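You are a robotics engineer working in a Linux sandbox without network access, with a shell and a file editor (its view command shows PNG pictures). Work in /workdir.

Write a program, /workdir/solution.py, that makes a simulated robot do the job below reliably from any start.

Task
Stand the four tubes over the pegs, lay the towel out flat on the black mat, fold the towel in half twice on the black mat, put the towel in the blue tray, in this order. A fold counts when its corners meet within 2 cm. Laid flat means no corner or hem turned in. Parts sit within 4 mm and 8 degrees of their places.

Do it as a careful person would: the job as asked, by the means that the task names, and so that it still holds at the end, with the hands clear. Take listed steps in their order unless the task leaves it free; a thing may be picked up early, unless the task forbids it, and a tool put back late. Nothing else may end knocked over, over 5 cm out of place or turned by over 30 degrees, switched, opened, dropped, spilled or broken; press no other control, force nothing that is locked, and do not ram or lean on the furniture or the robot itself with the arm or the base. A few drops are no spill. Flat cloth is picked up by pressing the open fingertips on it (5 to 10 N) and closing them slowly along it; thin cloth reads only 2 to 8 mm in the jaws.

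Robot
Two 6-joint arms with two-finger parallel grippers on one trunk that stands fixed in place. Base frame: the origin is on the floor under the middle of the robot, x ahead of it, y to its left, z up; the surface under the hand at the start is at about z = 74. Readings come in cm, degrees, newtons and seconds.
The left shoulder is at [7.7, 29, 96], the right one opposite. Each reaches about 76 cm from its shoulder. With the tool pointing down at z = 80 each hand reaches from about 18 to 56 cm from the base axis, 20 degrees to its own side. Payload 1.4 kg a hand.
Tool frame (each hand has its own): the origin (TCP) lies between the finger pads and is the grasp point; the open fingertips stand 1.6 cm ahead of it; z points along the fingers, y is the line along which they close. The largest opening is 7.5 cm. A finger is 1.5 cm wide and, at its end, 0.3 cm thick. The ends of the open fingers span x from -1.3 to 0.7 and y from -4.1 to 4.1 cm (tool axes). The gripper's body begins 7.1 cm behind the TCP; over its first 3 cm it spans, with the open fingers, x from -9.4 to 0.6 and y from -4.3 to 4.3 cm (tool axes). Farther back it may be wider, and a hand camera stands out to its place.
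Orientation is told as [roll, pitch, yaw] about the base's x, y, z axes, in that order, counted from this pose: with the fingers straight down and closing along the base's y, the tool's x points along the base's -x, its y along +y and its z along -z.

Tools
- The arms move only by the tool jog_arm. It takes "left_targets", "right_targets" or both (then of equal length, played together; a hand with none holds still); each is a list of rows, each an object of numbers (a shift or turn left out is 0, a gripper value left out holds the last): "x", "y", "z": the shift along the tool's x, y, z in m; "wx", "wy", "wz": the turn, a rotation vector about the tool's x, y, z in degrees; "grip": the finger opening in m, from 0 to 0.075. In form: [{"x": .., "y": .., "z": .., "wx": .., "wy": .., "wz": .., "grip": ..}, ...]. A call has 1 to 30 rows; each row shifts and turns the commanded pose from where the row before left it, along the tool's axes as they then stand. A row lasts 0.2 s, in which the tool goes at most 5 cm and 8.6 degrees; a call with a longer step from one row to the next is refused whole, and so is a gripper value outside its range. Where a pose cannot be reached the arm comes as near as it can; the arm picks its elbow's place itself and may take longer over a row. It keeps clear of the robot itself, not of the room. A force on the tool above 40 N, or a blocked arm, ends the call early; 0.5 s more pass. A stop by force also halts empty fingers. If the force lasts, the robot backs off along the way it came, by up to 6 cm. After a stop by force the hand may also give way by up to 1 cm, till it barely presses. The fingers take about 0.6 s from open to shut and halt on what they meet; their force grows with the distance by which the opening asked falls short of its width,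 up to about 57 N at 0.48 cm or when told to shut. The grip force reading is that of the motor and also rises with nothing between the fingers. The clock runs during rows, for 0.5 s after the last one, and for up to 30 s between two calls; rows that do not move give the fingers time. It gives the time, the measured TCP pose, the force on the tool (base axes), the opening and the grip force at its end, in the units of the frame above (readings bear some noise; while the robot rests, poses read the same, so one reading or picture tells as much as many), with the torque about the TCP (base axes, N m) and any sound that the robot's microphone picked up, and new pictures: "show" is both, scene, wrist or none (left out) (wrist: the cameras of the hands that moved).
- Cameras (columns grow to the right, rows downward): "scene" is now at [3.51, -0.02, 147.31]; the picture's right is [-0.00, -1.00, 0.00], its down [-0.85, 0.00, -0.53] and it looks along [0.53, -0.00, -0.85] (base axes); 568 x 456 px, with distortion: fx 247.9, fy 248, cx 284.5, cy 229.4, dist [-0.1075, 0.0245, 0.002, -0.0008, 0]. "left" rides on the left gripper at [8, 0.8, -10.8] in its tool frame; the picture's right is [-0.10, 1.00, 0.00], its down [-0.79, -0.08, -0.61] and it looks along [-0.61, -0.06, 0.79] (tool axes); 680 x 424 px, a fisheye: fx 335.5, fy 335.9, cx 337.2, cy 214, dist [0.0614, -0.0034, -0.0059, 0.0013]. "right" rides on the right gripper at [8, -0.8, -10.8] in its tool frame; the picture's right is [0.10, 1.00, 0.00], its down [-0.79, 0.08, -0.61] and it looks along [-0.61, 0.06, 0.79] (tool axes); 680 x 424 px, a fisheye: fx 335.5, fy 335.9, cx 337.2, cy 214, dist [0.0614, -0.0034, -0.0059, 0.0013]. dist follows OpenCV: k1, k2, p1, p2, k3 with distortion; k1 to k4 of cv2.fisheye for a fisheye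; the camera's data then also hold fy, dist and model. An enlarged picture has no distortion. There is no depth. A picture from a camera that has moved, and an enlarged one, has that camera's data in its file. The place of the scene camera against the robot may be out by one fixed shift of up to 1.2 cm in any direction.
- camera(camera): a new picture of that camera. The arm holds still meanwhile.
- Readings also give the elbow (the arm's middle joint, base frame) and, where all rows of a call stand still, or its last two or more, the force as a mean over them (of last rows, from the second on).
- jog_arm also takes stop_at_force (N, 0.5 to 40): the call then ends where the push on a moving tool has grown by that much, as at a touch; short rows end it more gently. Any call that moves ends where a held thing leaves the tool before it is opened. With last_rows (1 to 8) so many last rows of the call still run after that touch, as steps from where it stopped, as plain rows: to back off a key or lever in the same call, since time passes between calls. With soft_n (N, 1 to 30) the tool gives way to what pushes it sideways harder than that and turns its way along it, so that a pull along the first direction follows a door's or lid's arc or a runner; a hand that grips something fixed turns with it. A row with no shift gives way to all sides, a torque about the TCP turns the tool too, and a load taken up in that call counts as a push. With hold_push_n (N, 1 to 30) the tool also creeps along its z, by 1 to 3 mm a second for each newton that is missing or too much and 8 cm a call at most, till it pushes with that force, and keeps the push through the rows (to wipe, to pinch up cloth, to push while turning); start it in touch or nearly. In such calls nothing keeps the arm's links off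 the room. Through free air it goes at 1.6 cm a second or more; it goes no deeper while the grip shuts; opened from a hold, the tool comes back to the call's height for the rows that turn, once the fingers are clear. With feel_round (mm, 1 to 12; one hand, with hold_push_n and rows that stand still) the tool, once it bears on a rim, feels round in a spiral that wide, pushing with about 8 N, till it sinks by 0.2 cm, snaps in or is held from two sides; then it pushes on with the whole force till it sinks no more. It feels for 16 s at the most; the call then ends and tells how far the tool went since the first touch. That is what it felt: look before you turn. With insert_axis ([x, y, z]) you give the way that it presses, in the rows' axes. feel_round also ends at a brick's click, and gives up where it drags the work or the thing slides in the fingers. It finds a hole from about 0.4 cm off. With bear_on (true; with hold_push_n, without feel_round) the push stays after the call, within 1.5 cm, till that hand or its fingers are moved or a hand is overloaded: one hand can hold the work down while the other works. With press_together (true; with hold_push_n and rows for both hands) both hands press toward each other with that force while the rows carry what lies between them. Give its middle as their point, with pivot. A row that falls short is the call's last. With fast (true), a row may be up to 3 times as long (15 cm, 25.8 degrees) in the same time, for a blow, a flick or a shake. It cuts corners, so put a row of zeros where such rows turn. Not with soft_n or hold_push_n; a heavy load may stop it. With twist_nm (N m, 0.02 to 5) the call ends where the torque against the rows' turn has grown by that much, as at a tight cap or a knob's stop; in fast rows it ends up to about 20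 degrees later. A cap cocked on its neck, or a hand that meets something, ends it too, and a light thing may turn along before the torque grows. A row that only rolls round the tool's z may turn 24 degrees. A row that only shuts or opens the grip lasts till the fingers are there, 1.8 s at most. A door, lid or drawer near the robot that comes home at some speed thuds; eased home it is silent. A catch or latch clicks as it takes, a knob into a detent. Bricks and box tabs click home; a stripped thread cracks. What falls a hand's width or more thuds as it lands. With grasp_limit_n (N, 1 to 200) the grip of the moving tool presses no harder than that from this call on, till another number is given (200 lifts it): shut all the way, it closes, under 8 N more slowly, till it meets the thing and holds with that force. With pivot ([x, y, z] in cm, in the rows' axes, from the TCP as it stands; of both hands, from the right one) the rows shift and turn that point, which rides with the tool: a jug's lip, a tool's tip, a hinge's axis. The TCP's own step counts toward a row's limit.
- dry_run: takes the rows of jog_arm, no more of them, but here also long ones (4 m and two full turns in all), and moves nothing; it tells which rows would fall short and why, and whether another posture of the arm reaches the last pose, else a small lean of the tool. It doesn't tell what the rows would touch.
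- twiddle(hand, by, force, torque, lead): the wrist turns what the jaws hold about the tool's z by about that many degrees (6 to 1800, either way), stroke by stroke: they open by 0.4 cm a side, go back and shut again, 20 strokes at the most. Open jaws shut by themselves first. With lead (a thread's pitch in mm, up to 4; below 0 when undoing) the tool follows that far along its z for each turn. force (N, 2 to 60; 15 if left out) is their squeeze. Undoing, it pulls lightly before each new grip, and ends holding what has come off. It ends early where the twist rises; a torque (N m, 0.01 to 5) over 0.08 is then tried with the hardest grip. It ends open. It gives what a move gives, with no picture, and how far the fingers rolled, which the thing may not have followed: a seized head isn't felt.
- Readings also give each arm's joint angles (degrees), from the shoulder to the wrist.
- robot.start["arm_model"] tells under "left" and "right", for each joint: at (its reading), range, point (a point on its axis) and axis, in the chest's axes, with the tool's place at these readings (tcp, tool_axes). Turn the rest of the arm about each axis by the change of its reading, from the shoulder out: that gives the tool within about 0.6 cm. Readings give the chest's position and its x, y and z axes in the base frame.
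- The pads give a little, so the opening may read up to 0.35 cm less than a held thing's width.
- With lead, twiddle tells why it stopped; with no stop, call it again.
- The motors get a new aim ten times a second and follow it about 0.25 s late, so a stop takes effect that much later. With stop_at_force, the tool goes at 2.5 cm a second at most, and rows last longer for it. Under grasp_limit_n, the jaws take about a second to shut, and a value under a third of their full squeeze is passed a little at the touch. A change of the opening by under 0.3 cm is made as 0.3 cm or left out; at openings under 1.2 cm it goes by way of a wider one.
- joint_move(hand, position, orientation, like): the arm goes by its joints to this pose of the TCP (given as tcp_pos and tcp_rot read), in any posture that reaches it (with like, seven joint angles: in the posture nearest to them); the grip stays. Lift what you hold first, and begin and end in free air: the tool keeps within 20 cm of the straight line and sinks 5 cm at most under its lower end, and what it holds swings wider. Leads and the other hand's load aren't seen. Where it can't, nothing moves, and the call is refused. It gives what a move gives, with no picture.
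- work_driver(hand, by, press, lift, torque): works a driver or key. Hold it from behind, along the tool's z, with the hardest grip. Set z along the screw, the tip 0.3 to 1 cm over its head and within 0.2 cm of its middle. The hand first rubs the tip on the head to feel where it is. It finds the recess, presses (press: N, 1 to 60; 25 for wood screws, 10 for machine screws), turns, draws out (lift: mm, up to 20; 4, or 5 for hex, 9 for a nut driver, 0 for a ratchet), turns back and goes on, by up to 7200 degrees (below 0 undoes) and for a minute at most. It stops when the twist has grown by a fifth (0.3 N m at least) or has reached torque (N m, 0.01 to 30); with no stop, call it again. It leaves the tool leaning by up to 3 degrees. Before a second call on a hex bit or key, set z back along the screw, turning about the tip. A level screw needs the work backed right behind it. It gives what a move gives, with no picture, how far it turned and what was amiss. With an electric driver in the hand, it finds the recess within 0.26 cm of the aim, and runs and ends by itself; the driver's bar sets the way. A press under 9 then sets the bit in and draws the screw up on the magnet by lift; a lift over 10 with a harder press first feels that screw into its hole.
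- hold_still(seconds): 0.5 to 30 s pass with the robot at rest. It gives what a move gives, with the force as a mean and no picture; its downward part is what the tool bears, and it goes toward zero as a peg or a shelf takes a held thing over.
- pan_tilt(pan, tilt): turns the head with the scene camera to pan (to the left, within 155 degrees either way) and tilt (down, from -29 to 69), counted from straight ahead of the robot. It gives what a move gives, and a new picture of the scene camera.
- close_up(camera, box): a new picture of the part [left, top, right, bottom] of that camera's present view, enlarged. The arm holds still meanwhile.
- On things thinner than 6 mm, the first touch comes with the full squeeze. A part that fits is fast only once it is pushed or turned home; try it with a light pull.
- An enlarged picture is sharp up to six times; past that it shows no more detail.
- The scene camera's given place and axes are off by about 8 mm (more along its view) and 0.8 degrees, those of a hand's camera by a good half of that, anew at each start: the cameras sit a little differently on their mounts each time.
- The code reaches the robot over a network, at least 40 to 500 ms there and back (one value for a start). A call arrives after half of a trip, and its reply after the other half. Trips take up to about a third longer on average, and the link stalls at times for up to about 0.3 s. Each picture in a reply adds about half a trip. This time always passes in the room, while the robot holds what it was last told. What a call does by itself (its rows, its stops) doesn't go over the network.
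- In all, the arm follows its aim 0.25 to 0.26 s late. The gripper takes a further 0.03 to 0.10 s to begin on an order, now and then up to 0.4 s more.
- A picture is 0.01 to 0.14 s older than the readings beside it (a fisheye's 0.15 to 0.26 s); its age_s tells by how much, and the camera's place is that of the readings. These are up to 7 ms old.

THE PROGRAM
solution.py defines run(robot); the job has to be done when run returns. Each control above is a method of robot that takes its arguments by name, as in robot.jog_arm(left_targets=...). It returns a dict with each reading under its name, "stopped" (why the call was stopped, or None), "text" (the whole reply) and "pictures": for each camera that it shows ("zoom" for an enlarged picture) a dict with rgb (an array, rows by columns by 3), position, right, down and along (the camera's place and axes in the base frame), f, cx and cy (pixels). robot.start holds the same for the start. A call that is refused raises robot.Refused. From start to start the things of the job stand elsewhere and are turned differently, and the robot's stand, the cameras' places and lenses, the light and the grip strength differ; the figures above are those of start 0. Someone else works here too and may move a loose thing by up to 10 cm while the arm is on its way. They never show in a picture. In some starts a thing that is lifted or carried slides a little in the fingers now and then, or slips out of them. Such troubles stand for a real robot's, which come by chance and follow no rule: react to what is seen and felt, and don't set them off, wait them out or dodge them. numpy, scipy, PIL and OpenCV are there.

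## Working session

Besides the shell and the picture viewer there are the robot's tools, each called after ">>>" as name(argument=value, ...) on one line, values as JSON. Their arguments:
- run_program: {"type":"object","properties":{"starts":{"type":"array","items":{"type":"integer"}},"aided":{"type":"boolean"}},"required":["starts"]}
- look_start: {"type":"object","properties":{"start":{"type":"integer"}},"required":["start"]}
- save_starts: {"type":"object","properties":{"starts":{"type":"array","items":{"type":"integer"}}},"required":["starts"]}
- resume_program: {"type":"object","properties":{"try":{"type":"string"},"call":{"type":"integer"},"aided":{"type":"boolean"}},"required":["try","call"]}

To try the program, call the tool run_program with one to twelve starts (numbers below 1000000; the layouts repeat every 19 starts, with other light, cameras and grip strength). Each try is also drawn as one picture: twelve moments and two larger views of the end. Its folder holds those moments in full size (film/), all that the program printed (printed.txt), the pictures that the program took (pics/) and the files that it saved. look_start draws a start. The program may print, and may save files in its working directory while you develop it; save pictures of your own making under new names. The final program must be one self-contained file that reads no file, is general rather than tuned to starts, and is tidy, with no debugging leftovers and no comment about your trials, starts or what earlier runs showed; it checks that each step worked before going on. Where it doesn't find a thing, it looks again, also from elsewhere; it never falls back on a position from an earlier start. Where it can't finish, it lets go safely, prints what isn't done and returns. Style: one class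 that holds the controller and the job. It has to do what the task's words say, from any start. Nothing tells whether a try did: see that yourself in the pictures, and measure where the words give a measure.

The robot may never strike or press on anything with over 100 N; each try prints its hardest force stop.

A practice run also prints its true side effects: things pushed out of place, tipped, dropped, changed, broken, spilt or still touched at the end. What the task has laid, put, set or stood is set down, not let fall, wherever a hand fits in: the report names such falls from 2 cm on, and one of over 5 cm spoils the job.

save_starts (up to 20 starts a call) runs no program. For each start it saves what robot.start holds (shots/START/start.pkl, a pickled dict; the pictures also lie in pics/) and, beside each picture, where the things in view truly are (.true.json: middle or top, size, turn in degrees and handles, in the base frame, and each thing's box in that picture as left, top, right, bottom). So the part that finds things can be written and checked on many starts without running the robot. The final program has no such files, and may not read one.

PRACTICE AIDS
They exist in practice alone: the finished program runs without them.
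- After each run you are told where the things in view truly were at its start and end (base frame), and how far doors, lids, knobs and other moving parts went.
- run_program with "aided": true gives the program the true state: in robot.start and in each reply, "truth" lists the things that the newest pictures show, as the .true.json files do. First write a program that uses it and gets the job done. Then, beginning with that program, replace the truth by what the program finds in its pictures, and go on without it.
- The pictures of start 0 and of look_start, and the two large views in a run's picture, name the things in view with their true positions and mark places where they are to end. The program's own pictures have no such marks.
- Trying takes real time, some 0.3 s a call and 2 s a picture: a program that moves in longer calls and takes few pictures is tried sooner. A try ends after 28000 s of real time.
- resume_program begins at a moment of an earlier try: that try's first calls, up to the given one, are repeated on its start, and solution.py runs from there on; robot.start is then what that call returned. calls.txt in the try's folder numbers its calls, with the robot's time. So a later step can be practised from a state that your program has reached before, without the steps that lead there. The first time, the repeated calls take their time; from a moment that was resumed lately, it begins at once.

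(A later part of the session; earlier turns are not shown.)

View /workdir/pics/m.png

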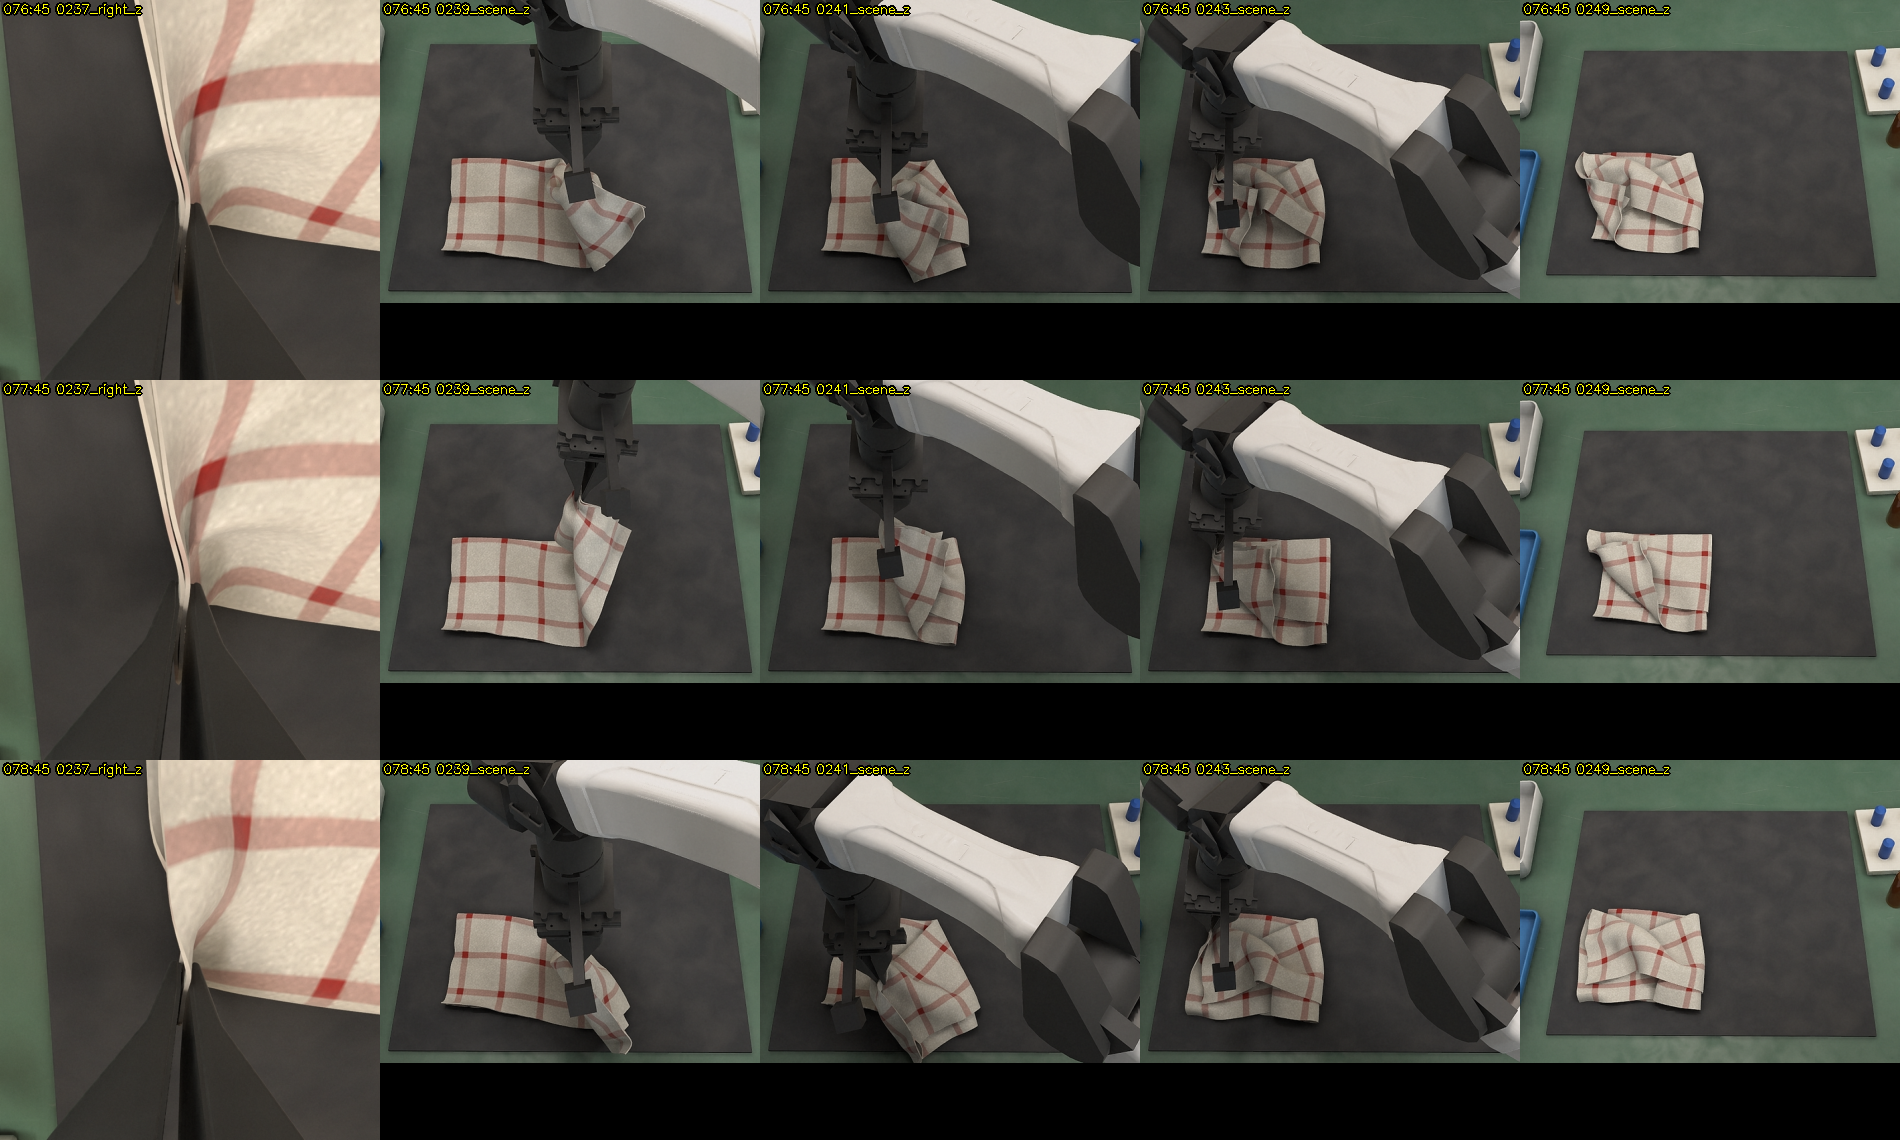

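```bash
cd /workdir; wc -l src/*.py dev/mixin.py dev/foldlib.py; cat src/a_head.py src/b_geom.py src/c_motion.py
```

```text
   98 src/a_head.py
  174 src/b_geom.py
  139 src/c_motion.py
  219 src/d_cam.py
  120 src/e_tubes_see.py
  161 src/f_tubes.py
  119 src/g_cloth_see.py
  291 src/h_cloth.py
   86 dev/mixin.py
  103 dev/foldlib.py
 1510 total
"""Stand four tubes over the pegs, spread the towel, fold it twice and put it in the tray.

Lengths are in cm and angles in degrees.  A pose is (position, 3 x 3 axes) of a hand's TCP.
"""
import contextlib
import itertools

import cv2
import numpy as np
from scipy import ndimage
from scipy.optimize import least_squares
from scipy.spatial.transform import Rotation

HANDS = ("left", "right")
OTHER = {"left": "right", "right": "left"}
SIDE = {"left": 1, "right": -1}
AHEAD, LEFT, UP = np.eye(3)
FINGERS_DOWN = np.diag([-1.0, 1.0, -1.0])

# The arm, with the joints in the order: yaw, shoulder, elbow, wrist pitch, wrist side, roll.
ARM_BASE = {"left": np.array([6.0, 30.0, 96.0]), "right": np.array([6.0, -30.0, 96.0])}
SHOULDER, UPPER_ARM, FOREARM, WRIST, HAND = 2.0, 26.4, (24.5, 6.0), 7.4, np.array([4.4, 0, 16.63])
LINKS = (([0, 0, 0], 2, 1, 0), ([SHOULDER, 0, 0], 1, 1, 0), ([0, 0, UPPER_ARM], 1, 1, 90),  # offset, axis, sign, zero
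         ([FOREARM[0], 0, FOREARM[1]], 1, 1, 90), ([0, 0, -WRIST], 0, 1, 0), ([0, 0, 0], 2, -1, 0))
JOINT_LOW = np.array([-140.0, -75.0, 29.0, -88.0, -88.0, -118.0])  # a straighter elbow wobbles
JOINT_HIGH = np.array([140.0, 118.0, 175.0, 88.0, 88.0, 118.0])
FRICTION = np.array([0.35, 1.3, 0.9, 0.75, 0.9, 0.8])  # how far a moving joint trails its aim
SAG = np.array([0.0, 0.2, 0.0, 0.1, 0.0, 0.0])
LAG = np.array([0.0, 0.0, 0.0, 0.7, 0.5, 0.5])  # in rows: the wrist follows later than the arm
STIFFNESS = np.array([80.0, 80.0, 80.0, 10.0, 10.0, 10.0])  # N m / rad
ROW_NAMES, ROW_LIMITS = ("x", "y", "z", "wx", "wy", "wz"), np.array([0.0495, 8.5])
FINGERTIP = np.array([0.0, 0.0, 1.6])
# The robot's shape: balls that hold hand, forearm and upper arm, points on the hand's body and
# camera (both in the tool's axes), and the rounded front edge (x, z, radius) of its plate.
HAND_BALLS = np.array([[0, 0, 0], [-4.4, 0, -9], [8, 0, -10.8], [-4.4, 0, -17]])
BALL_SIZES = np.r_[3.5, 7.7, 3.5, 6.5, [6.0] * 3, 8.0, [3.0] * 7]
HAND_SKIN = np.array([*itertools.product((-9.4, -6, -2.7, 0.6), (-4.3, -1.4, 1.4, 4.3), (-7.1,)),
                      *itertools.product((-9.4, 0.6), (-4.3, -1.4, 1.4, 4.3), (-10, -13)),
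                      *itertools.product((6, 10), (-2.5, 0, 2.5), (-12.6, -9))])
FINGER_SKIN = np.array([[x, side * (3 - z / 4), z] for side in (1, -1) for z in (1.6, -0.5, -2.5, -4.5, -6.5)
                        for x in (0.5, min(z, 0) - 1)])
PLATE_EDGE = (14.1, 82.3, 3.5)
PLATE_TOP = np.array([[15, 15, 86], [15, -15, 86], [7, -15, 86], [7, 15, 86]])
ROOM = 2.0  # what is wanted round the arm
# What the hand hides of its own camera's picture, and how unsure the calibrated figures are.
OWN_HAND = np.array([[60, 424], [85, 310], [165, 200], [235, 148], [280, 148], [275, 315],
                     [395, 315], [395, 148], [450, 148], [520, 200], [600, 310], [620, 424]])
ARM_DOUBT = np.r_[2, 2, 2, 3, 3, 3, 0.5, 0.5, 1.2, 1.2, 1.2, 0.3, 0.3, 0.3, 0.3, 0.3, 0.5, 0.4, 0.4, 0.4]
SCENE_DOUBT = np.r_[1.0, 1.0, 1.2, 0.8, 0.8, 0.8]
# Postures over the mat for calibrating: ahead, outward, height; heading inward, lean, tip inward.
CALIBRATION = ((-19, 18, 20, -20, 10, 30), (-7, 12, 11, -20, -30, 10), (-5, 1, 11, -30, -20, 10),
               (-8, 6, 11, -50, 20, 30), (6, 7, 11, 0, 20, 0), (-16, -2, 20, 30, 10, 0),
               (3, 17, 14, 110, 20, -10), (-17, 16, 14, 70, -20, -10))

TABLE_Z, MAT_Z = 74.0, 74.3
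BASE_Z = 75.45  # of the drainer
TUBE = np.array([[0, 1.33], [6.25, 1.33], [6.5, 1.13]])  # rings: height, radius
PEG = np.array([[0, 0.85], [3.2, 0.85], [3.6, 0.45]])
PEG_SPACING = 6.0
PEG_BIAS = 0.2  # how much farther off than the held tube a peg seems to the hand's camera
CELL = 0.1  # of plan views
GREY = 60.0  # pictures are balanced so that dark grey has this value
TOWEL = (33.5, 25.5)  # length and width
HEM = (1.1, 3.6)  # how far the outermost red stripes may be from the towel's edges
FLING = 14.0  # cm a row: so fast that the cloth's free edge trails behind
PASSES = 14  # how often the towel may be laid anew
# The arch of a fold: the part of the way, the height as a share of the way, the part of the last tilt.
FOLD = ((0.1, 0.15, -0.3), (0.3, 0.34, 0), (0.5, 0.41, 0.35), (0.75, 0.28, 0.85), (0.95, 0.13, 1), (1, 0, 1))


class Unfinished(Exception):
    """A step could not be done."""


class Blocked(Unfinished):
    """A hand met something, or lost what it held."""


class Job:
    """The controller and the job."""

    def __init__(self, robot):
        self.robot = robot
        self.now = dict(robot.start)
        self.arm_error = {hand: np.zeros(len(ARM_DOUBT)) for hand in HANDS}
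        self.scene_error = np.zeros(6)
        self.gains = {}
        self.sightings = []
        self.mat = None  # x, y, yaw, half depth, half width
        self.wall = np.inf  # its y
        self.obstacles = []  # upright cylinders: x, y, radius, top
        self.sent, self.goal, self.lead = {}, {}, {}
        self.tube = None  # foot and axis, in the tool's axes, of the tube that is held
        self.tabs = {}  # how the cloth lies in each hand that holds it
        self.dice = np.random.default_rng(0)  # so that a step is not tried twice in the very same way
        turns = np.stack(self.every(*[np.arange(-96, 97, 12)] * 3), -1)
        self.nudges = Rotation.from_rotvec(turns[self.length(turns) < 100], degrees=True).as_matrix()

    # ------------------------------------------------------------------ geometry

    @staticmethod
    def turn(vector):
        """Rotation matrix of a rotation vector."""
        return cv2.Rodrigues(np.radians(np.asarray(vector, float)))[0]

    @staticmethod
    def turn_between(a, b):
        """Rotation vector, in the axes a, that leads from the axes a to the axes b."""
        return Rotation.from_matrix(np.swapaxes(a, -1, -2) @ b).as_rotvec(degrees=True)

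    @staticmethod
    def angle_between(a, b):
        return np.degrees(np.arccos(np.clip(((a * b).sum((-2, -1)) - 1) / 2, -1, 1)))

    @staticmethod
    def about(axis, angle):
        """Rotation matrices for angles about the x, y or z axis (0, 1 or 2)."""
        c, s = np.cos(np.radians(angle)), np.sin(np.radians(angle))
        i, j = (axis + 1) % 3, (axis + 2) % 3
        m = np.zeros(np.shape(angle) + (3, 3))
        m[..., axis, axis], m[..., i, i], m[..., j, j], m[..., j, i], m[..., i, j] = 1, c, c, s, -s
        return m

    @staticmethod
    def length(v):
        return np.linalg.norm(v, axis=-1)

    def unit(self, v):
        return np.asarray(v, float) / (self.length(v)[..., None] + 1e-12)

    @staticmethod
    def heading(v):
        return np.degrees(np.arctan2(v[..., 1], v[..., 0]))

    def level(self, heading):
        """Level unit vector with this heading."""
        return self.about(2, heading)[..., 0]

    @staticmethod
    def every(*ranges):
        """All combinations of the values, as one flat array for each range."""
        return [values.ravel() for values in np.meshgrid(*ranges, indexing="ij")]

    def axes(self, heading=0.0, lean=0.0, side=0.0):
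        """Tool axes: the fingers lean from straight down toward the heading, then to its left."""
        return self.about(2, heading) @ self.about(1, np.negative(lean)) @ self.about(0, side) @ FINGERS_DOWN

    def chain(self, hand, q):
        """Nominal pose at the joint angles q, and each joint's point and axis."""
        p, frame, points, spins = ARM_BASE[hand] + 0 * q[..., :3], np.eye(3), [], []
        for joint, (offset, axis, sign, zero) in enumerate(LINKS):
            p = p + frame @ offset
            frame = frame @ self.about(axis, sign * (q[..., joint] - zero))
            points.append(p)
            spins.append(sign * frame[..., axis])
        frame = frame @ FINGERS_DOWN
        return (p + frame @ HAND, frame), np.stack(points, -2), np.stack(spins, -2)

    def solve(self, hand, pose):
        """Nominal joint angles for a pose; out of reach the elbow comes out under its limit."""
        p, frame = pose
        wrist = p - frame @ HAND - ARM_BASE[hand]
        yaw = self.heading(wrist)
        frame = self.about(2, -yaw) @ frame
        side, pitch = np.arcsin(np.clip(frame[..., 1, 2], -1, 1)), np.arctan2(frame[..., 0, 2], -frame[..., 2, 2])
        roll = np.arctan2(frame[..., 1, 0], frame[..., 1, 1])
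        r = self.length(wrist[..., :2]) - SHOULDER - WRIST * np.sin(pitch)
        h = wrist[..., 2] + WRIST * np.cos(pitch)
        fore = np.hypot(*FOREARM)
        c = (r * r + h * h - UPPER_ARM ** 2 - fore ** 2) / (2 * UPPER_ARM * fore)
        crook = np.arctan2(FOREARM[1], FOREARM[0])
        straightest = np.cos(np.radians(JOINT_LOW[2]) - crook)
        bend = np.arccos(np.clip(c, -1, straightest))
        shoulder = np.arctan2(r, h) - np.arctan2(fore * np.sin(bend), UPPER_ARM + fore * np.cos(bend))
        shoulder, elbow, pitch, side, roll = np.degrees([shoulder, bend + crook, pitch, side, roll])
        beyond = 40 * np.maximum(c - straightest, 0)
        return np.stack([yaw, shoulder, elbow - beyond, 180 - pitch - shoulder - elbow, side, roll], -1)

    @staticmethod
    def joint_errors(q, error):
        """True less read joint angles: fixed offsets, and the bending under the arm's weight."""
        upper, fore = np.sin(np.radians(q[..., 1:2])), np.sin(np.radians(q[..., 1:2] + q[..., 2:3] - 14))
        return error[:6] + error[6] * (upper + fore) * np.eye(6)[1] + error[7] * fore * np.eye(6)[2]

    def true_pose(self, hand, q, error=None):
        """Where the hand really is when its joints read q."""
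        error = self.arm_error[hand] if error is None else error
        p, frame = self.chain(hand, q + self.joint_errors(q, error))[0]
        tilt = self.turn(error[11:14])
        return ARM_BASE[hand] + error[8:11] + (p - ARM_BASE[hand]) @ tilt.T, tilt @ frame

    def joints_for(self, hand, pose):
        """The joint readings at which the hand really has this pose."""
        error = self.arm_error[hand]
        tilt = self.turn(error[11:14])
        q = self.solve(hand, (ARM_BASE[hand] + (pose[0] - ARM_BASE[hand] - error[8:11]) @ tilt, tilt.T @ pose[1]))
        return q - self.joint_errors(q, error)

    def joints(self, hand):
        q = np.delete(np.array(self.now[hand + "_joint angles"], float), 2) - [0, 0, 0, 0, 90, 0]
        return q * ([-1, 1, 1, 1, 1, -1] if hand == "left" else [1, 1, 1, 1, -1, 1])

    def pose(self, hand):
        return self.true_pose(hand, self.joints(hand))

    def aim(self, hand):
        """The pose that the hand was last sent to."""
        return self.true_pose(hand, self.goal[hand])

    @staticmethod
    def at_tip(tip, frame):
        """The pose that puts the fingertips at a point."""
        return np.asarray(tip, float) - frame @ FINGERTIP, frame

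    def tip(self, hand):
        p, frame = self.pose(hand)
        return p + frame @ FINGERTIP

    def bearing(self, hand, point):
        return self.heading(point - ARM_BASE[hand])

    # ------------------------------------------------------------- room to move

    @staticmethod
    def carried(pose, points):
        """Where points that are given in the tool's axes lie at a pose."""
        return pose[0][..., None, :] + points @ np.swapaxes(pose[1], -1, -2)

    def balls(self, hand, q):
        """The middles of the balls (BALL_SIZES) that hold the hand, the forearm and the upper arm."""
        pose, points, _ = self.chain(hand, q)
        shoulder, elbow, wrist = np.moveaxis(points[..., 1:4, :], -2, 0)
        return np.concatenate([self.carried(pose, HAND_BALLS), np.linspace(wrist, elbow, 4, axis=-2),
                               np.linspace(elbow, shoulder, 7, axis=-2)], -2)

    def gap(self, balls, others, sizes=BALL_SIZES, other_sizes=BALL_SIZES):
        between = self.length(balls[..., :, None, :] - others[..., None, :, :])
        return (between - sizes[:, None] - other_sizes).min((-2, -1))

    def room(self, hand, pose, other=None):
        """How far, in cm, the arm at poses stays from its limits, the robot, the wall and what is on the table.

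        other is the pose of the other hand, where that one matters.
        """
        q = self.joints_for(hand, pose)
        balls, skin = self.balls(hand, q), self.carried(pose, HAND_SKIN)
        plate = np.hypot(np.maximum(balls[..., :4, 0] - PLATE_EDGE[0], 0), balls[..., :4, 2] - PLATE_EDGE[1])
        rooms = [np.minimum(q - JOINT_LOW, JOINT_HIGH - q).min(-1) / 3,
                 (plate - PLATE_EDGE[2] - BALL_SIZES[:4]).min(-1),
                 self.gap(balls[..., :4, :], balls[..., 8:, :], BALL_SIZES[:4], BALL_SIZES[8:]),
                 (self.wall - balls[..., 1] - BALL_SIZES).min(-1),
                 skin[..., 2].min(-1) - TABLE_Z]
        skin = np.concatenate([skin, self.carried(pose, FINGER_SKIN)], -2)
        for x, y, radius, top in self.obstacles:
            apart = np.maximum(self.length(skin[..., :2] - [x, y]) - radius, skin[..., 2] - top).min(-1)
            rooms.append(np.where(self.length(pose[0][..., :2] - [x, y]) < 1.5, np.inf, apart))  # between the fingers
        if other is not None:
            rooms.append(self.gap(balls, self.balls(OTHER[hand], self.joints_for(OTHER[hand], other))))
        return np.min(rooms, axis=0)

    def best(self, hand, tips, frames, cost, other=None):
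        """The number of the cheapest of the axes with room at all its fingertip points, and that room."""
        room = np.min([self.room(hand, self.at_tip(tip, frames), other) for tip in tips], axis=0)
        number = np.argmin(cost + 40 * np.maximum(ROOM - room, 0))
        return number, room[number]

    def easy(self, hand, tip, frame, before, other=None):
        """The fingertips at a point, with axes that have room and are near to the given ones and to those before."""
        frames = frame @ self.nudges
        cost = self.angle_between(frame, frames) + 0.5 * self.angle_between(before, frames)
        return self.at_tip(tip, frames[self.best(hand, [tip], frames, cost, other)[0]])

    # -------------------------------------------------------------------- motion

    def call(self, tool, **arguments):
        reply = getattr(self.robot, tool)(**arguments)
        self.now.update(reply)
        return reply

    def swing(self, hand, q):
        """Go to joint angles by the robot's own joint move, which also tells what it aims at; True if it got there."""
        p, frame = self.chain(hand, q)[0]
        angles = Rotation.from_matrix(frame @ FINGERS_DOWN).as_euler("xyz", degrees=True)
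        try:
            there = not self.call("joint_move", hand=hand, position=p.tolist(), orientation=angles.tolist())["stopped"]
        except self.robot.Refused:
            there = False
        self.sent[hand] = q if there else self.joints(hand)
        return there

    def take_over(self, hand, q):
        """Start afresh from joint angles."""
        self.swing(hand, q)
        self.goal[hand], self.lead[hand] = self.sent[hand], np.zeros(6)

    def send(self, aims, grips=None, fast=False):
        """Play joint aims (hand: list) and openings (hand: one number, or one for each of the first aims)."""
        path, firsts = [dict(self.sent)], []
        for aim in zip(*aims.values()):
            for parts in itertools.count(1):
                steps = {hand: np.linspace(path[-1][hand], q, parts + 1) for hand, q in zip(aims, aim)}
                if all(np.all(self.length(self.rows(hand, steps[hand]).reshape(-1, 2, 3)) < ROW_LIMITS * (3 if fast else 1))
                       for hand in aims):
                    break
            firsts.append(len(path) - 1)
            path += [{hand: steps[hand][i + 1] for hand in aims} for i in range(parts)]
        rows = {hand: [dict(zip(ROW_NAMES, row)) for row in self.rows(hand, np.array([q[hand] for q in path])).tolist()]
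                for hand in aims}
        for hand, openings in (grips or {}).items():
            for first, opening in zip(firsts, np.atleast_1d(openings)):
                rows[hand][first]["grip"] = float(opening) / 100
        for first in range(0, len(path) - 1, 30):
            reply = self.call("jog_arm", fast=fast, **{hand + "_targets": rows[hand][first:first + 30] for hand in aims})
            self.sent.update(path[:first + 31][-1])
            short = [hand for hand in aims if hand + " hand out of reach" in reply["text"]]
            if reply["stopped"] or not all(self.swing(hand, self.sent[hand]) for hand in short):
                for hand in aims:
                    self.take_over(hand, self.joints(hand))
                raise Blocked(reply["stopped"] or "a pose was out of reach")

    def rows(self, hand, path):
        """The rows of jog_arm that lead along a path of joint angles."""
        p, frames = self.chain(hand, path)[0]
        shifts = np.einsum("nij,ni->nj", frames[:-1], np.diff(p, axis=0)) / 100
        return np.c_[shifts, self.turn_between(frames[:-1], frames[1:])]

    def follow(self, paths, grips=None, fast=False, press=0.0):
        """Follow paths of joint angles, each joint's aim leading it by its friction and its lag.

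        press is the force (N) with which the fingertips are to bear down meanwhile.
        """
        aims = {hand: [] for hand in paths}
        for hand, path in paths.items():
            for q in np.clip([*path, path[-1]], JOINT_LOW + 1, JOINT_HIGH - 1):
                change, self.goal[hand] = q - self.goal[hand], q
                self.lead[hand] = np.clip(self.lead[hand] + 6 * change, -FRICTION, FRICTION)
                (p, frame), points, spins = self.chain(hand, q)
                torque = np.cross(spins, p + frame @ FINGERTIP - points) @ UP * -press / 100
                ahead = self.lead[hand] + np.clip(LAG * change, -6, 6) + np.degrees(torque / STIFFNESS)
                aims[hand].append(np.clip(q + ahead - SAG, JOINT_LOW, JOINT_HIGH))
        self.send(aims, grips, fast)

    def line(self, a, b, count):
        turn = self.turn_between(a[1], b[1])
        return [(a[0] + (b[0] - a[0]) * s, a[1] @ self.turn(turn * s))
                for s in np.arange(1, count + 1) / count]

    def glide(self, ways, step=3.5, grips=None):
        """Move hands together in straight lines through their lists of poses."""
        at = {hand: self.aim(hand) for hand in ways}
        paths = {hand: [] for hand in ways}
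        for poses in zip(*ways.values()):
            to = dict(zip(ways, poses))
            count = 1 + int(max(max(self.length(to[hand][0] - at[hand][0]) / step,
                                    self.angle_between(at[hand][1], to[hand][1]) / max(7.5, 1.7 * step)) for hand in ways))
            for hand in ways:
                paths[hand] += [self.joints_for(hand, pose) for pose in self.line(at[hand], to[hand], count)]
            at = to
        self.follow(paths, grips, fast=step > 5)

    def move(self, hand, *poses, step=3.5, grip=None):
        self.glide({hand: poses}, step, None if grip is None else {hand: grip})

    def sweep(self, poses, grip=None):
        """Move hands (hand: pose) through free air, evenly in their joints, in an arch if need be."""
        ends = {hand: np.array([self.goal[hand], self.joints_for(hand, pose)]) for hand, pose in poses.items()}
        count = max(int(np.ptp(ends[hand], axis=0).max() / 15) + 2 for hand in ends)
        arch = np.sin(np.linspace(0, np.pi, count + 1))[:, None] * UP
        paths = {}
        for hand in ends:
            p, frame = self.true_pose(hand, np.linspace(*ends[hand], count + 1))
            p[:, 2] = np.maximum(p[:, 2], np.linspace(p[0, 2], p[-1, 2], count + 1))
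            ways = (p + np.arange(0, 13, 3)[:, None, None] * arch, frame)
            room = np.minimum(self.room(hand, (ways[0], np.broadcast_to(frame, (5, *frame.shape)))), ROOM)
            paths[hand] = self.joints_for(hand, (ways[0][np.argmax(room.sum(1).round(1))], frame))[1:]
        self.follow(paths, None if grip is None else dict.fromkeys(paths, grip))

    def settle(self, *hands, within=0.2, tries=4):
        """Nudge the joints that friction has left short, till the hands are where they were sent."""
        for _ in range(tries):
            aims = {}
            for hand in hands:
                (p, frame), (goal, goal_frame) = self.pose(hand), self.aim(hand)
                if max(np.linalg.norm(p - goal), np.linalg.norm(self.turn_between(frame, goal_frame)) / 6) < within:
                    continue
                short, lead = self.goal[hand] - self.joints(hand), self.lead[hand]
                pushing = short * lead > 0
                nudged = np.where(pushing, np.sign(short) * np.maximum(np.abs(lead + short), 0.8 * FRICTION),
                                  0.8 * FRICTION * np.sign(short))
                self.lead[hand] = np.clip(np.where(np.abs(short) > within / 2, nudged, lead),
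                                          -2.5 * FRICTION, 2.5 * FRICTION)
                aims[hand] = [np.clip(self.goal[hand] + self.lead[hand] - SAG, JOINT_LOW, JOINT_HIGH)]
            if not aims:
                return
            self.send(aims)

    def grip(self, openings):
        """Open or shut fingers (hand: opening) while the hands stand."""
        self.send({hand: [self.sent[hand]] for hand in openings}, openings)

    def squeeze(self, hands, force):
        """Limit how hard, and so how fast, the fingers shut."""
        for hand in hands:
            self.call("jog_arm", grasp_limit_n=force, **{hand + "_targets": [{"x": 0}]})

    def parked(self, hand):
        return ARM_BASE[hand] + [13.5, -1 if hand == "left" else -5, 0], self.axes(-15 if hand == "left" else -5)

    def park(self, *hands):
        self.sweep({hand: self.parked(hand) for hand in hands})
```

```bash
cd /workdir; cat src/h_cloth.py
```

```text
    # ---------------------------------------------------------- handling the towel

    def hold(self, hand, spot, inward, offs=(0, -10, 10), opening=3.5, other=None, edges=None):
        """How to pinch the cloth at its edge: one fingertip lands just inward of a spot, the other beside the cloth.

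        offs are the turns that the pinch may have.  edges, at a corner, are the directions of
        the edge that is to be stretched between the hands and of the other one.
        """
        off, flip, lean = self.every(offs, (90, -90), range(-30, 61, 10))
        heading = self.heading(inward) + off
        inward = self.level(heading)
        dips = Rotation.from_rotvec(1.5 * np.cross(inward, UP), degrees=True).as_matrix()
        frames = dips @ self.axes(heading + flip, lean)
        tips = np.r_[spot[:2], MAT_Z] + (1.3 - opening / 2) * inward
        cost = 0.3 * np.abs(lean) + 0.4 * np.abs(off) - 5 * self.level(heading + flip) @ self.level(self.bearing(hand, spot))
        if edges is not None:
            cost += 30 * (frames[..., 0] @ (edges[0] - edges[1]) > 0)
        i, room = self.best(hand, [tips, tips + 7 * UP], frames, cost, other)
        tab = None if edges is None else edges @ self.turn(90 * np.cross(inward[i], UP)) @ frames[i]
        return dict(tip=tips[i], frame=frames[i], room=room, opening=opening, inward=inward[i], tab=tab)

    def corner_hold(self, hand, corner, toward=None, other=None, bite=1.3):
        """How to pinch a corner; toward is the direction of its edge to the other hand, if that is known."""
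        edges = corner["edges"]
        spot, opening = corner["tip"] + bite * edges.sum(0), bite + 2.7
        if toward is None:
            return self.hold(hand, spot, edges.sum(0), range(-45, 46, 15), opening, other)
        edges = edges[np.argsort(-edges @ toward)]
        return self.hold(hand, spot, edges[1], np.arange(0, 91, 15) * np.cross(edges[1], edges[0])[2], opening, other, edges)

    def pinch(self, holds):
        """Press the open fingertips down, close them slowly and lift a little; True if all hands then hold cloth."""
        def above(height):
            return {hand: self.at_tip(hold["tip"] + height * UP, hold["frame"]) for hand, hold in holds.items()}

        self.sweep(above(7), grip=max(hold["opening"] for hold in holds.values()))
        self.glide({hand: [pose] for hand, pose in above(1.2).items()}, step=2.5)
        self.settle(*holds, within=0.25, tries=3)
        self.glide({hand: [pose] for hand, pose in above(0).items()}, step=0.7)
        self.follow({hand: [self.goal[hand]] for hand in holds}, press=10)
        self.squeeze(holds, 7.5)
        self.grip(dict.fromkeys(holds, 0))
        self.squeeze(holds, 200)
        self.tabs.update({hand: hold["tab"] for hand, hold in holds.items()})
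        self.glide({hand: [self.at_tip(self.tip(hand) + 2 * UP, hold["frame"])] for hand, hold in holds.items()}, step=1.5)
        return all(map(self.holding, holds))

    def holding(self, hand):
        return hand in self.tabs and 0.05 < self.now[hand + "_width"] < 2.4

    def lead_tips(self, ways, step=3.5):
        """Lead fingertips through points with axes near to wanted ones (hand: list of both)."""
        at = {hand: self.aim(hand) for hand in ways}
        poses = {hand: [] for hand in ways}
        for stage in zip(*ways.values()):
            at = {hand: self.at_tip(tip, at[hand][1]) for hand, (tip, _) in zip(ways, stage)}
            for hand, (tip, frame) in zip(ways, stage):
                at[hand] = self.easy(hand, tip, frame, at[hand][1], at.get(OTHER[hand]))
                poses[hand].append(at[hand])
        self.glide(poses, step)

    def let_go(self, outward, low=0.4):
        """Open the fingers a little and stroke the pinched edges flat, outward (hand: direction) and that low; park."""
        self.grip(dict.fromkeys(outward, 1.5))
        ways = {}
        for hand, out in outward.items():
            start, frame = np.r_[self.tip(hand)[:2], MAT_Z], self.aim(hand)[1]
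            strokes = ((0.7, low + 0.3), (1.8, low), (3.5, low), (4, 3), (2.5, 10))
            ways[hand] = [(start + far * out + height * UP, frame) for far, height in strokes]
            self.tabs.pop(hand, None)
        self.lead_tips({hand: way[:-1] for hand, way in ways.items()}, step=1)
        self.lead_tips({hand: way[-1:] for hand, way in ways.items()})
        self.park(*outward)

    def put_down(self):
        """After a mishap: lower what is still held onto the mat, let go of it and park."""
        for hand in sorted(HANDS, key=self.holding):
            if self.holding(hand) and self.tip(hand)[2] > MAT_Z + 4:
                with contextlib.suppress(Blocked):
                    self.carry({held: [[*self.mat[:2], MAT_Z + 2.5] + 12 * SIDE[held] * LEFT]
                                for held in filter(self.holding, HANDS)}, 0)
            self.tabs.pop(hand, None)
            with contextlib.suppress(Blocked):
                self.grip({hand: 3.5})
                self.lead_tips({hand: [(np.maximum(self.tip(hand), [27, -99, MAT_Z + 12]), self.aim(hand)[1])]}, step=2)
            with contextlib.suppress(Blocked):
                self.park(hand)

    # --------------------------------------------------------- spreading the towel

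    def carry(self, ways, tilts, yaw=0.0, step=3.5):
        """Lead the fingertips through points (hand: list), the cloth leaving the jaws tilted that far toward a yaw."""
        def axes(hand, tilt):
            tab = self.tabs[hand]
            if tab is None:
                tab = np.array([[0, -SIDE[hand] * 0.87, 0.5], [0, SIDE[hand] * 0.5, 0.87]])
            sheet = np.array([-SIDE[hand] * LEFT, -UP]) @ (self.about(2, yaw) @ self.about(1, -tilt)).T
            return Rotation.align_vectors(sheet, tab)[0].as_matrix()

        self.lead_tips({hand: [(tip, axes(hand, tilt)) for tip, tilt in zip(tips, np.broadcast_to(tilts, len(tips)))]
                        for hand, tips in ways.items()}, step)

    def span(self):
        return self.length(self.tip("left") - self.tip("right"))

    def abreast(self, middles, width, yaw=0.0):
        """Ways for both hands, that far apart, about a way of the middle between them."""
        return {hand: np.array(middles) + SIDE[hand] * width / 2 * self.level(yaw + 90) for hand in HANDS}

    def home(self):
        """Where the middle of the spread towel's near edge belongs: on the mat, and in good reach."""
        return np.array([np.clip(43.5, self.mat[0] - 2.5, self.mat[0] + 2.7) - TOWEL[1] / 2,
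                         np.clip(2, self.mat[1] - 2, self.mat[1] + 2), MAT_Z])

    def hang(self):
        """Lift the cloth that both hands hold clear of the mat and stretch it; gives the length between them."""
        width = np.clip(self.span() - 3, 17, 27)
        top = np.array([52, self.home()[1], MAT_Z + TOWEL[0] + 4])
        self.carry({hand: [self.tip(hand) + 14 * UP, way[0]] for hand, way in self.abreast([top], width).items()}, (0, 20))
        while width - self.span() < 1.2 and width < 44 and all(map(self.holding, HANDS)):
            width += 2
            self.carry(self.abreast([top], width), 20, step=1)
        return self.span()

    def lay(self, width):
        """Fling the cloth that hangs from both hands onto the mat, toward the robot, and let go.

        Held by a short edge it is laid askew, which brings a long edge into reach.
        """
        near, depth, yaw = self.home() + AHEAD, TOWEL[1], 0
        if width < 27:
            near, depth, yaw = np.array([34, self.mat[1] - 6, MAT_Z]), TOWEL[0] - 2, 25
        away = self.level(yaw)
        self.carry(self.abreast([near + (depth + 3) * away + (depth + 4) * UP], width, yaw), 20, yaw)
        self.call("hold_still", seconds=0.5)
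        way = near + np.outer([0.9, 0.62, 0.32, 0.05], (depth + 3) * away) + np.outer([1.03, 0.75, 0.38, 0.11], depth * UP)
        self.carry(self.abreast(way, width, yaw), 30, yaw, FLING)
        self.carry(self.abreast([near + 1.5 * UP], width, yaw), 40, yaw, 1.5)
        self.let_go(dict.fromkeys(HANDS, -away))

    def trail(self, hand):
        """Let the cloth hang from one hand, fling it onto the mat toward that hand's side, and let go."""
        way = np.array([[0, -12, 38], [0, -9, 35], [0, 0, 26], [0, 10, 16], [0, 16, 7], [0, 18, 2]]) * [1, SIDE[hand], 1]
        way = way + [min(self.mat[0] + 2, 45), self.mat[1], MAT_Z]
        self.tabs[hand] = None
        self.carry({hand: [np.r_[self.tip(hand)[:2], way[0, 2] - 6], way[0]]}, 30)
        self.call("hold_still", seconds=0.5)
        self.carry({hand: way[1:-1]}, 30, step=FLING)
        self.carry({hand: way[-1:]}, 10, step=1.5)
        self.let_go({hand: SIDE[hand] * LEFT}, low=1.0)

    def fetch_towel(self):
        """Grip the heaped towel wherever it lies, deeper till the fingers hold some of it, and trail it onto the mat."""
        spot = self.find_heap() + [-2, 0, 0] + self.dice.uniform(-2, 2, 3) * [1, 1, 0]
        hand = "left" if spot[1] > 0 else "right"
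        heading, lean = self.every(self.bearing(hand, spot) + np.array([0, -20, 20]), range(0, 61, 10))
        frames, spot[2] = self.axes(heading, lean), TABLE_Z + 0.8
        frame = frames[self.best(hand, [spot, spot + 10 * UP], frames, 0.3 * lean + 0.1 * np.abs(heading - heading[0]))[0]]
        self.sweep({hand: self.at_tip(spot + 11 * UP, frame)}, grip=2.5)
        self.tabs[hand] = None
        for height in (1.6, 0.8, 0):
            self.move(hand, self.at_tip(spot + (height + 2.5) * UP, frame), step=2, grip=2.5)
            self.settle(hand)
            self.move(hand, self.at_tip(spot + height * UP, frame), step=1.5)
            self.grip({hand: 0})
            if self.now[hand + "_width"] > 0.13:
                break
        self.move(hand, self.at_tip(spot + 11 * UP, frame))
        if not self.holding(hand):
            raise Blocked("the fingers got no hold of the towel")
        self.trail(hand)

    def pair(self, plan, bite):
        """Holds for both hands at the two tips that promise most: best the ends of a long edge."""
        pairs = []
        for left, right in itertools.permutations(self.tips(plan), 2):
            apart, toward = self.length(right["tip"] - left["tip"]), self.unit(right["tip"] - left["tip"])
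            edge = min((left["edges"] @ toward).max(), (-right["edges"] @ toward).max()) > 0.87
            long = TOWEL[0] - 5 < apart < TOWEL[0] + 1.5
            cost = (left["doubt"] + right["doubt"] - 2 * edge - long * (1 + 3 * edge) + 0.3 * max(22 - apart, 0)
                    + toward[1] - 0.03 * (left["tip"][0] + right["tip"][0]) + self.dice.uniform(0, 1))
            if apart > 15 and toward[1] < 0.3:
                pairs.append((cost, left, right, toward if edge else None))
        for _, left, right, toward in sorted(pairs, key=lambda pair: pair[0]):
            first = self.corner_hold("left", left, toward, bite=bite)
            second = self.corner_hold("right", right, None if toward is None else -toward,
                                      self.at_tip(first["tip"], first["frame"]), bite)
            if min(first["room"], second["room"]) > 0.5:
                return {"left": first, "right": second}
        return None

    def lay_anew(self, plan, misses):
        """Pick the towel up by two tips and lay it down again; True if both hands held it.

        misses tells how often in a row that has failed.
        """
        holds = self.pair(plan, 1.3 + 0.4 * (misses % 3)) if plan["area"] > 150 and misses < 4 else None
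        if holds is None:
            self.fetch_towel()
            return True
        if self.pinch(holds):
            width = self.hang()
            if all(map(self.holding, HANDS)):
                self.lay(width - 0.3)
                return True
        elif misses < 2 or not any(map(self.holding, HANDS)):
            self.let_go({hand: -hold["inward"] for hand, hold in holds.items()}, low=0.6)
            return False
        for hand in filter(self.holding, HANDS):
            self.tabs.pop(OTHER[hand])
            self.grip({OTHER[hand]: 3.5})
            self.move(OTHER[hand], (self.aim(OTHER[hand])[0] + 5 * UP, self.aim(OTHER[hand])[1]))
            self.park(OTHER[hand])
            self.trail(hand)
            return True
        raise Blocked("the towel slipped out of the fingers")

    def spread_towel(self):
        """Lay the towel anew till it is seen to lie flat on the mat; gives its corners."""
        misses = 0
        for passes in range(PASSES):
            plan = self.see_towel()
            corners = self.flat(plan, passes / PASSES)
            if corners is not None:
                return corners
            try:
                misses = 0 if self.lay_anew(plan, misses) else misses + 1
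            except Blocked as trouble:
                print("while spreading the towel:", trouble)
                self.put_down()
                misses += 1
        raise Unfinished("the towel would not lie flat")

    # ----------------------------------------------------------- folding the towel

    def pin(self, hand, spot, other):
        """Hold the cloth down at a spot with the shut fingers, clear of the other hand's pose."""
        heading, lean = self.every(self.bearing(hand, spot) + np.arange(-60, 61, 20), range(0, 41, 10))
        frames, cost = self.axes(heading, lean), 0.3 * np.abs(lean - 20) + 0.1 * np.abs(heading - heading.mean())
        frame = frames[self.best(hand, [spot, spot + 8 * UP], frames, cost, other)[0]]
        self.sweep({hand: self.at_tip(spot + 7 * UP, frame)}, grip=0)
        self.move(hand, self.at_tip(spot + 2 * UP, frame))
        self.move(hand, self.at_tip(spot + 0.2 * UP, frame), step=0.8)
        self.follow({hand: [self.goal[hand]]}, press=12)

    def unpin(self, hand):
        p, frame = self.aim(hand)
        self.move(hand, (p + 2 * UP, frame), (p + 9 * UP, frame))
        self.park(hand)

    def fold_over(self, holds, ends, tilt, low):
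        """Lead the held edges in an arch to end points (hand: point), tilting the fingers back that far; let go."""
        ways = {}
        for hand, hold in holds.items():
            way = ends[hand] - hold["tip"]
            ways[hand] = [(hold["tip"] + part * way + max(height * self.length(way), low + 0.5) * UP,
                           self.turn(tilted * tilt * np.cross(UP, self.unit(way))) @ hold["frame"])
                          for part, height, tilted in FOLD]
        self.lead_tips(ways, step=2)
        self.settle(*holds)
        if not all(map(self.holding, holds)):
            raise Blocked("the towel slipped out of the fingers")
        self.let_go({hand: self.unit(ends[hand] - hold["tip"]) for hand, hold in holds.items()}, low)

    def fold_first(self, corners):
        """Fold the far edge onto the near one, with a hand at each corner."""
        near, far = corners[:2], corners[2:]
        toward, along = self.unit((near - far).sum(0)), self.unit(far[1] - far[0])
        holds = {hand: self.hold(hand, corner + 1.2 * toward + 1.5 * SIDE[hand] * along, toward)
                 for hand, corner in zip(HANDS, far)}
        if not self.pinch(holds):
            self.let_go(dict.fromkeys(HANDS, -toward))
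            return False
        apart = self.length(holds["left"]["tip"] - holds["right"]["tip"]) * self.unit(near[0] - near[1])
        self.fold_over(holds, {hand: near.mean(0) + SIDE[hand] * apart / 2 - 1.8 * toward for hand in HANDS}, 30, 0.8)
        return True

    def fold_second(self, left, right):
        """Fold the left end onto the right one, given the corners at both."""
        along = self.unit(right - left)
        ahead = np.cross(UP, along)
        hold = self.hold("left", left + 4 * ahead + 1.9 * along, along, opening=4.2)
        self.pin("right", left + 0.7 * (right - left) + 6 * ahead, self.at_tip(hold["tip"], hold["frame"]))
        held = self.pinch({"left": hold})
        self.unpin("right")
        if not held:
            self.let_go({"left": -along}, low=0.8)
            return False
        self.fold_over({"left": hold}, {"left": right + 4 * ahead - 2.8 * along}, 10, 1.1)
        return True
```

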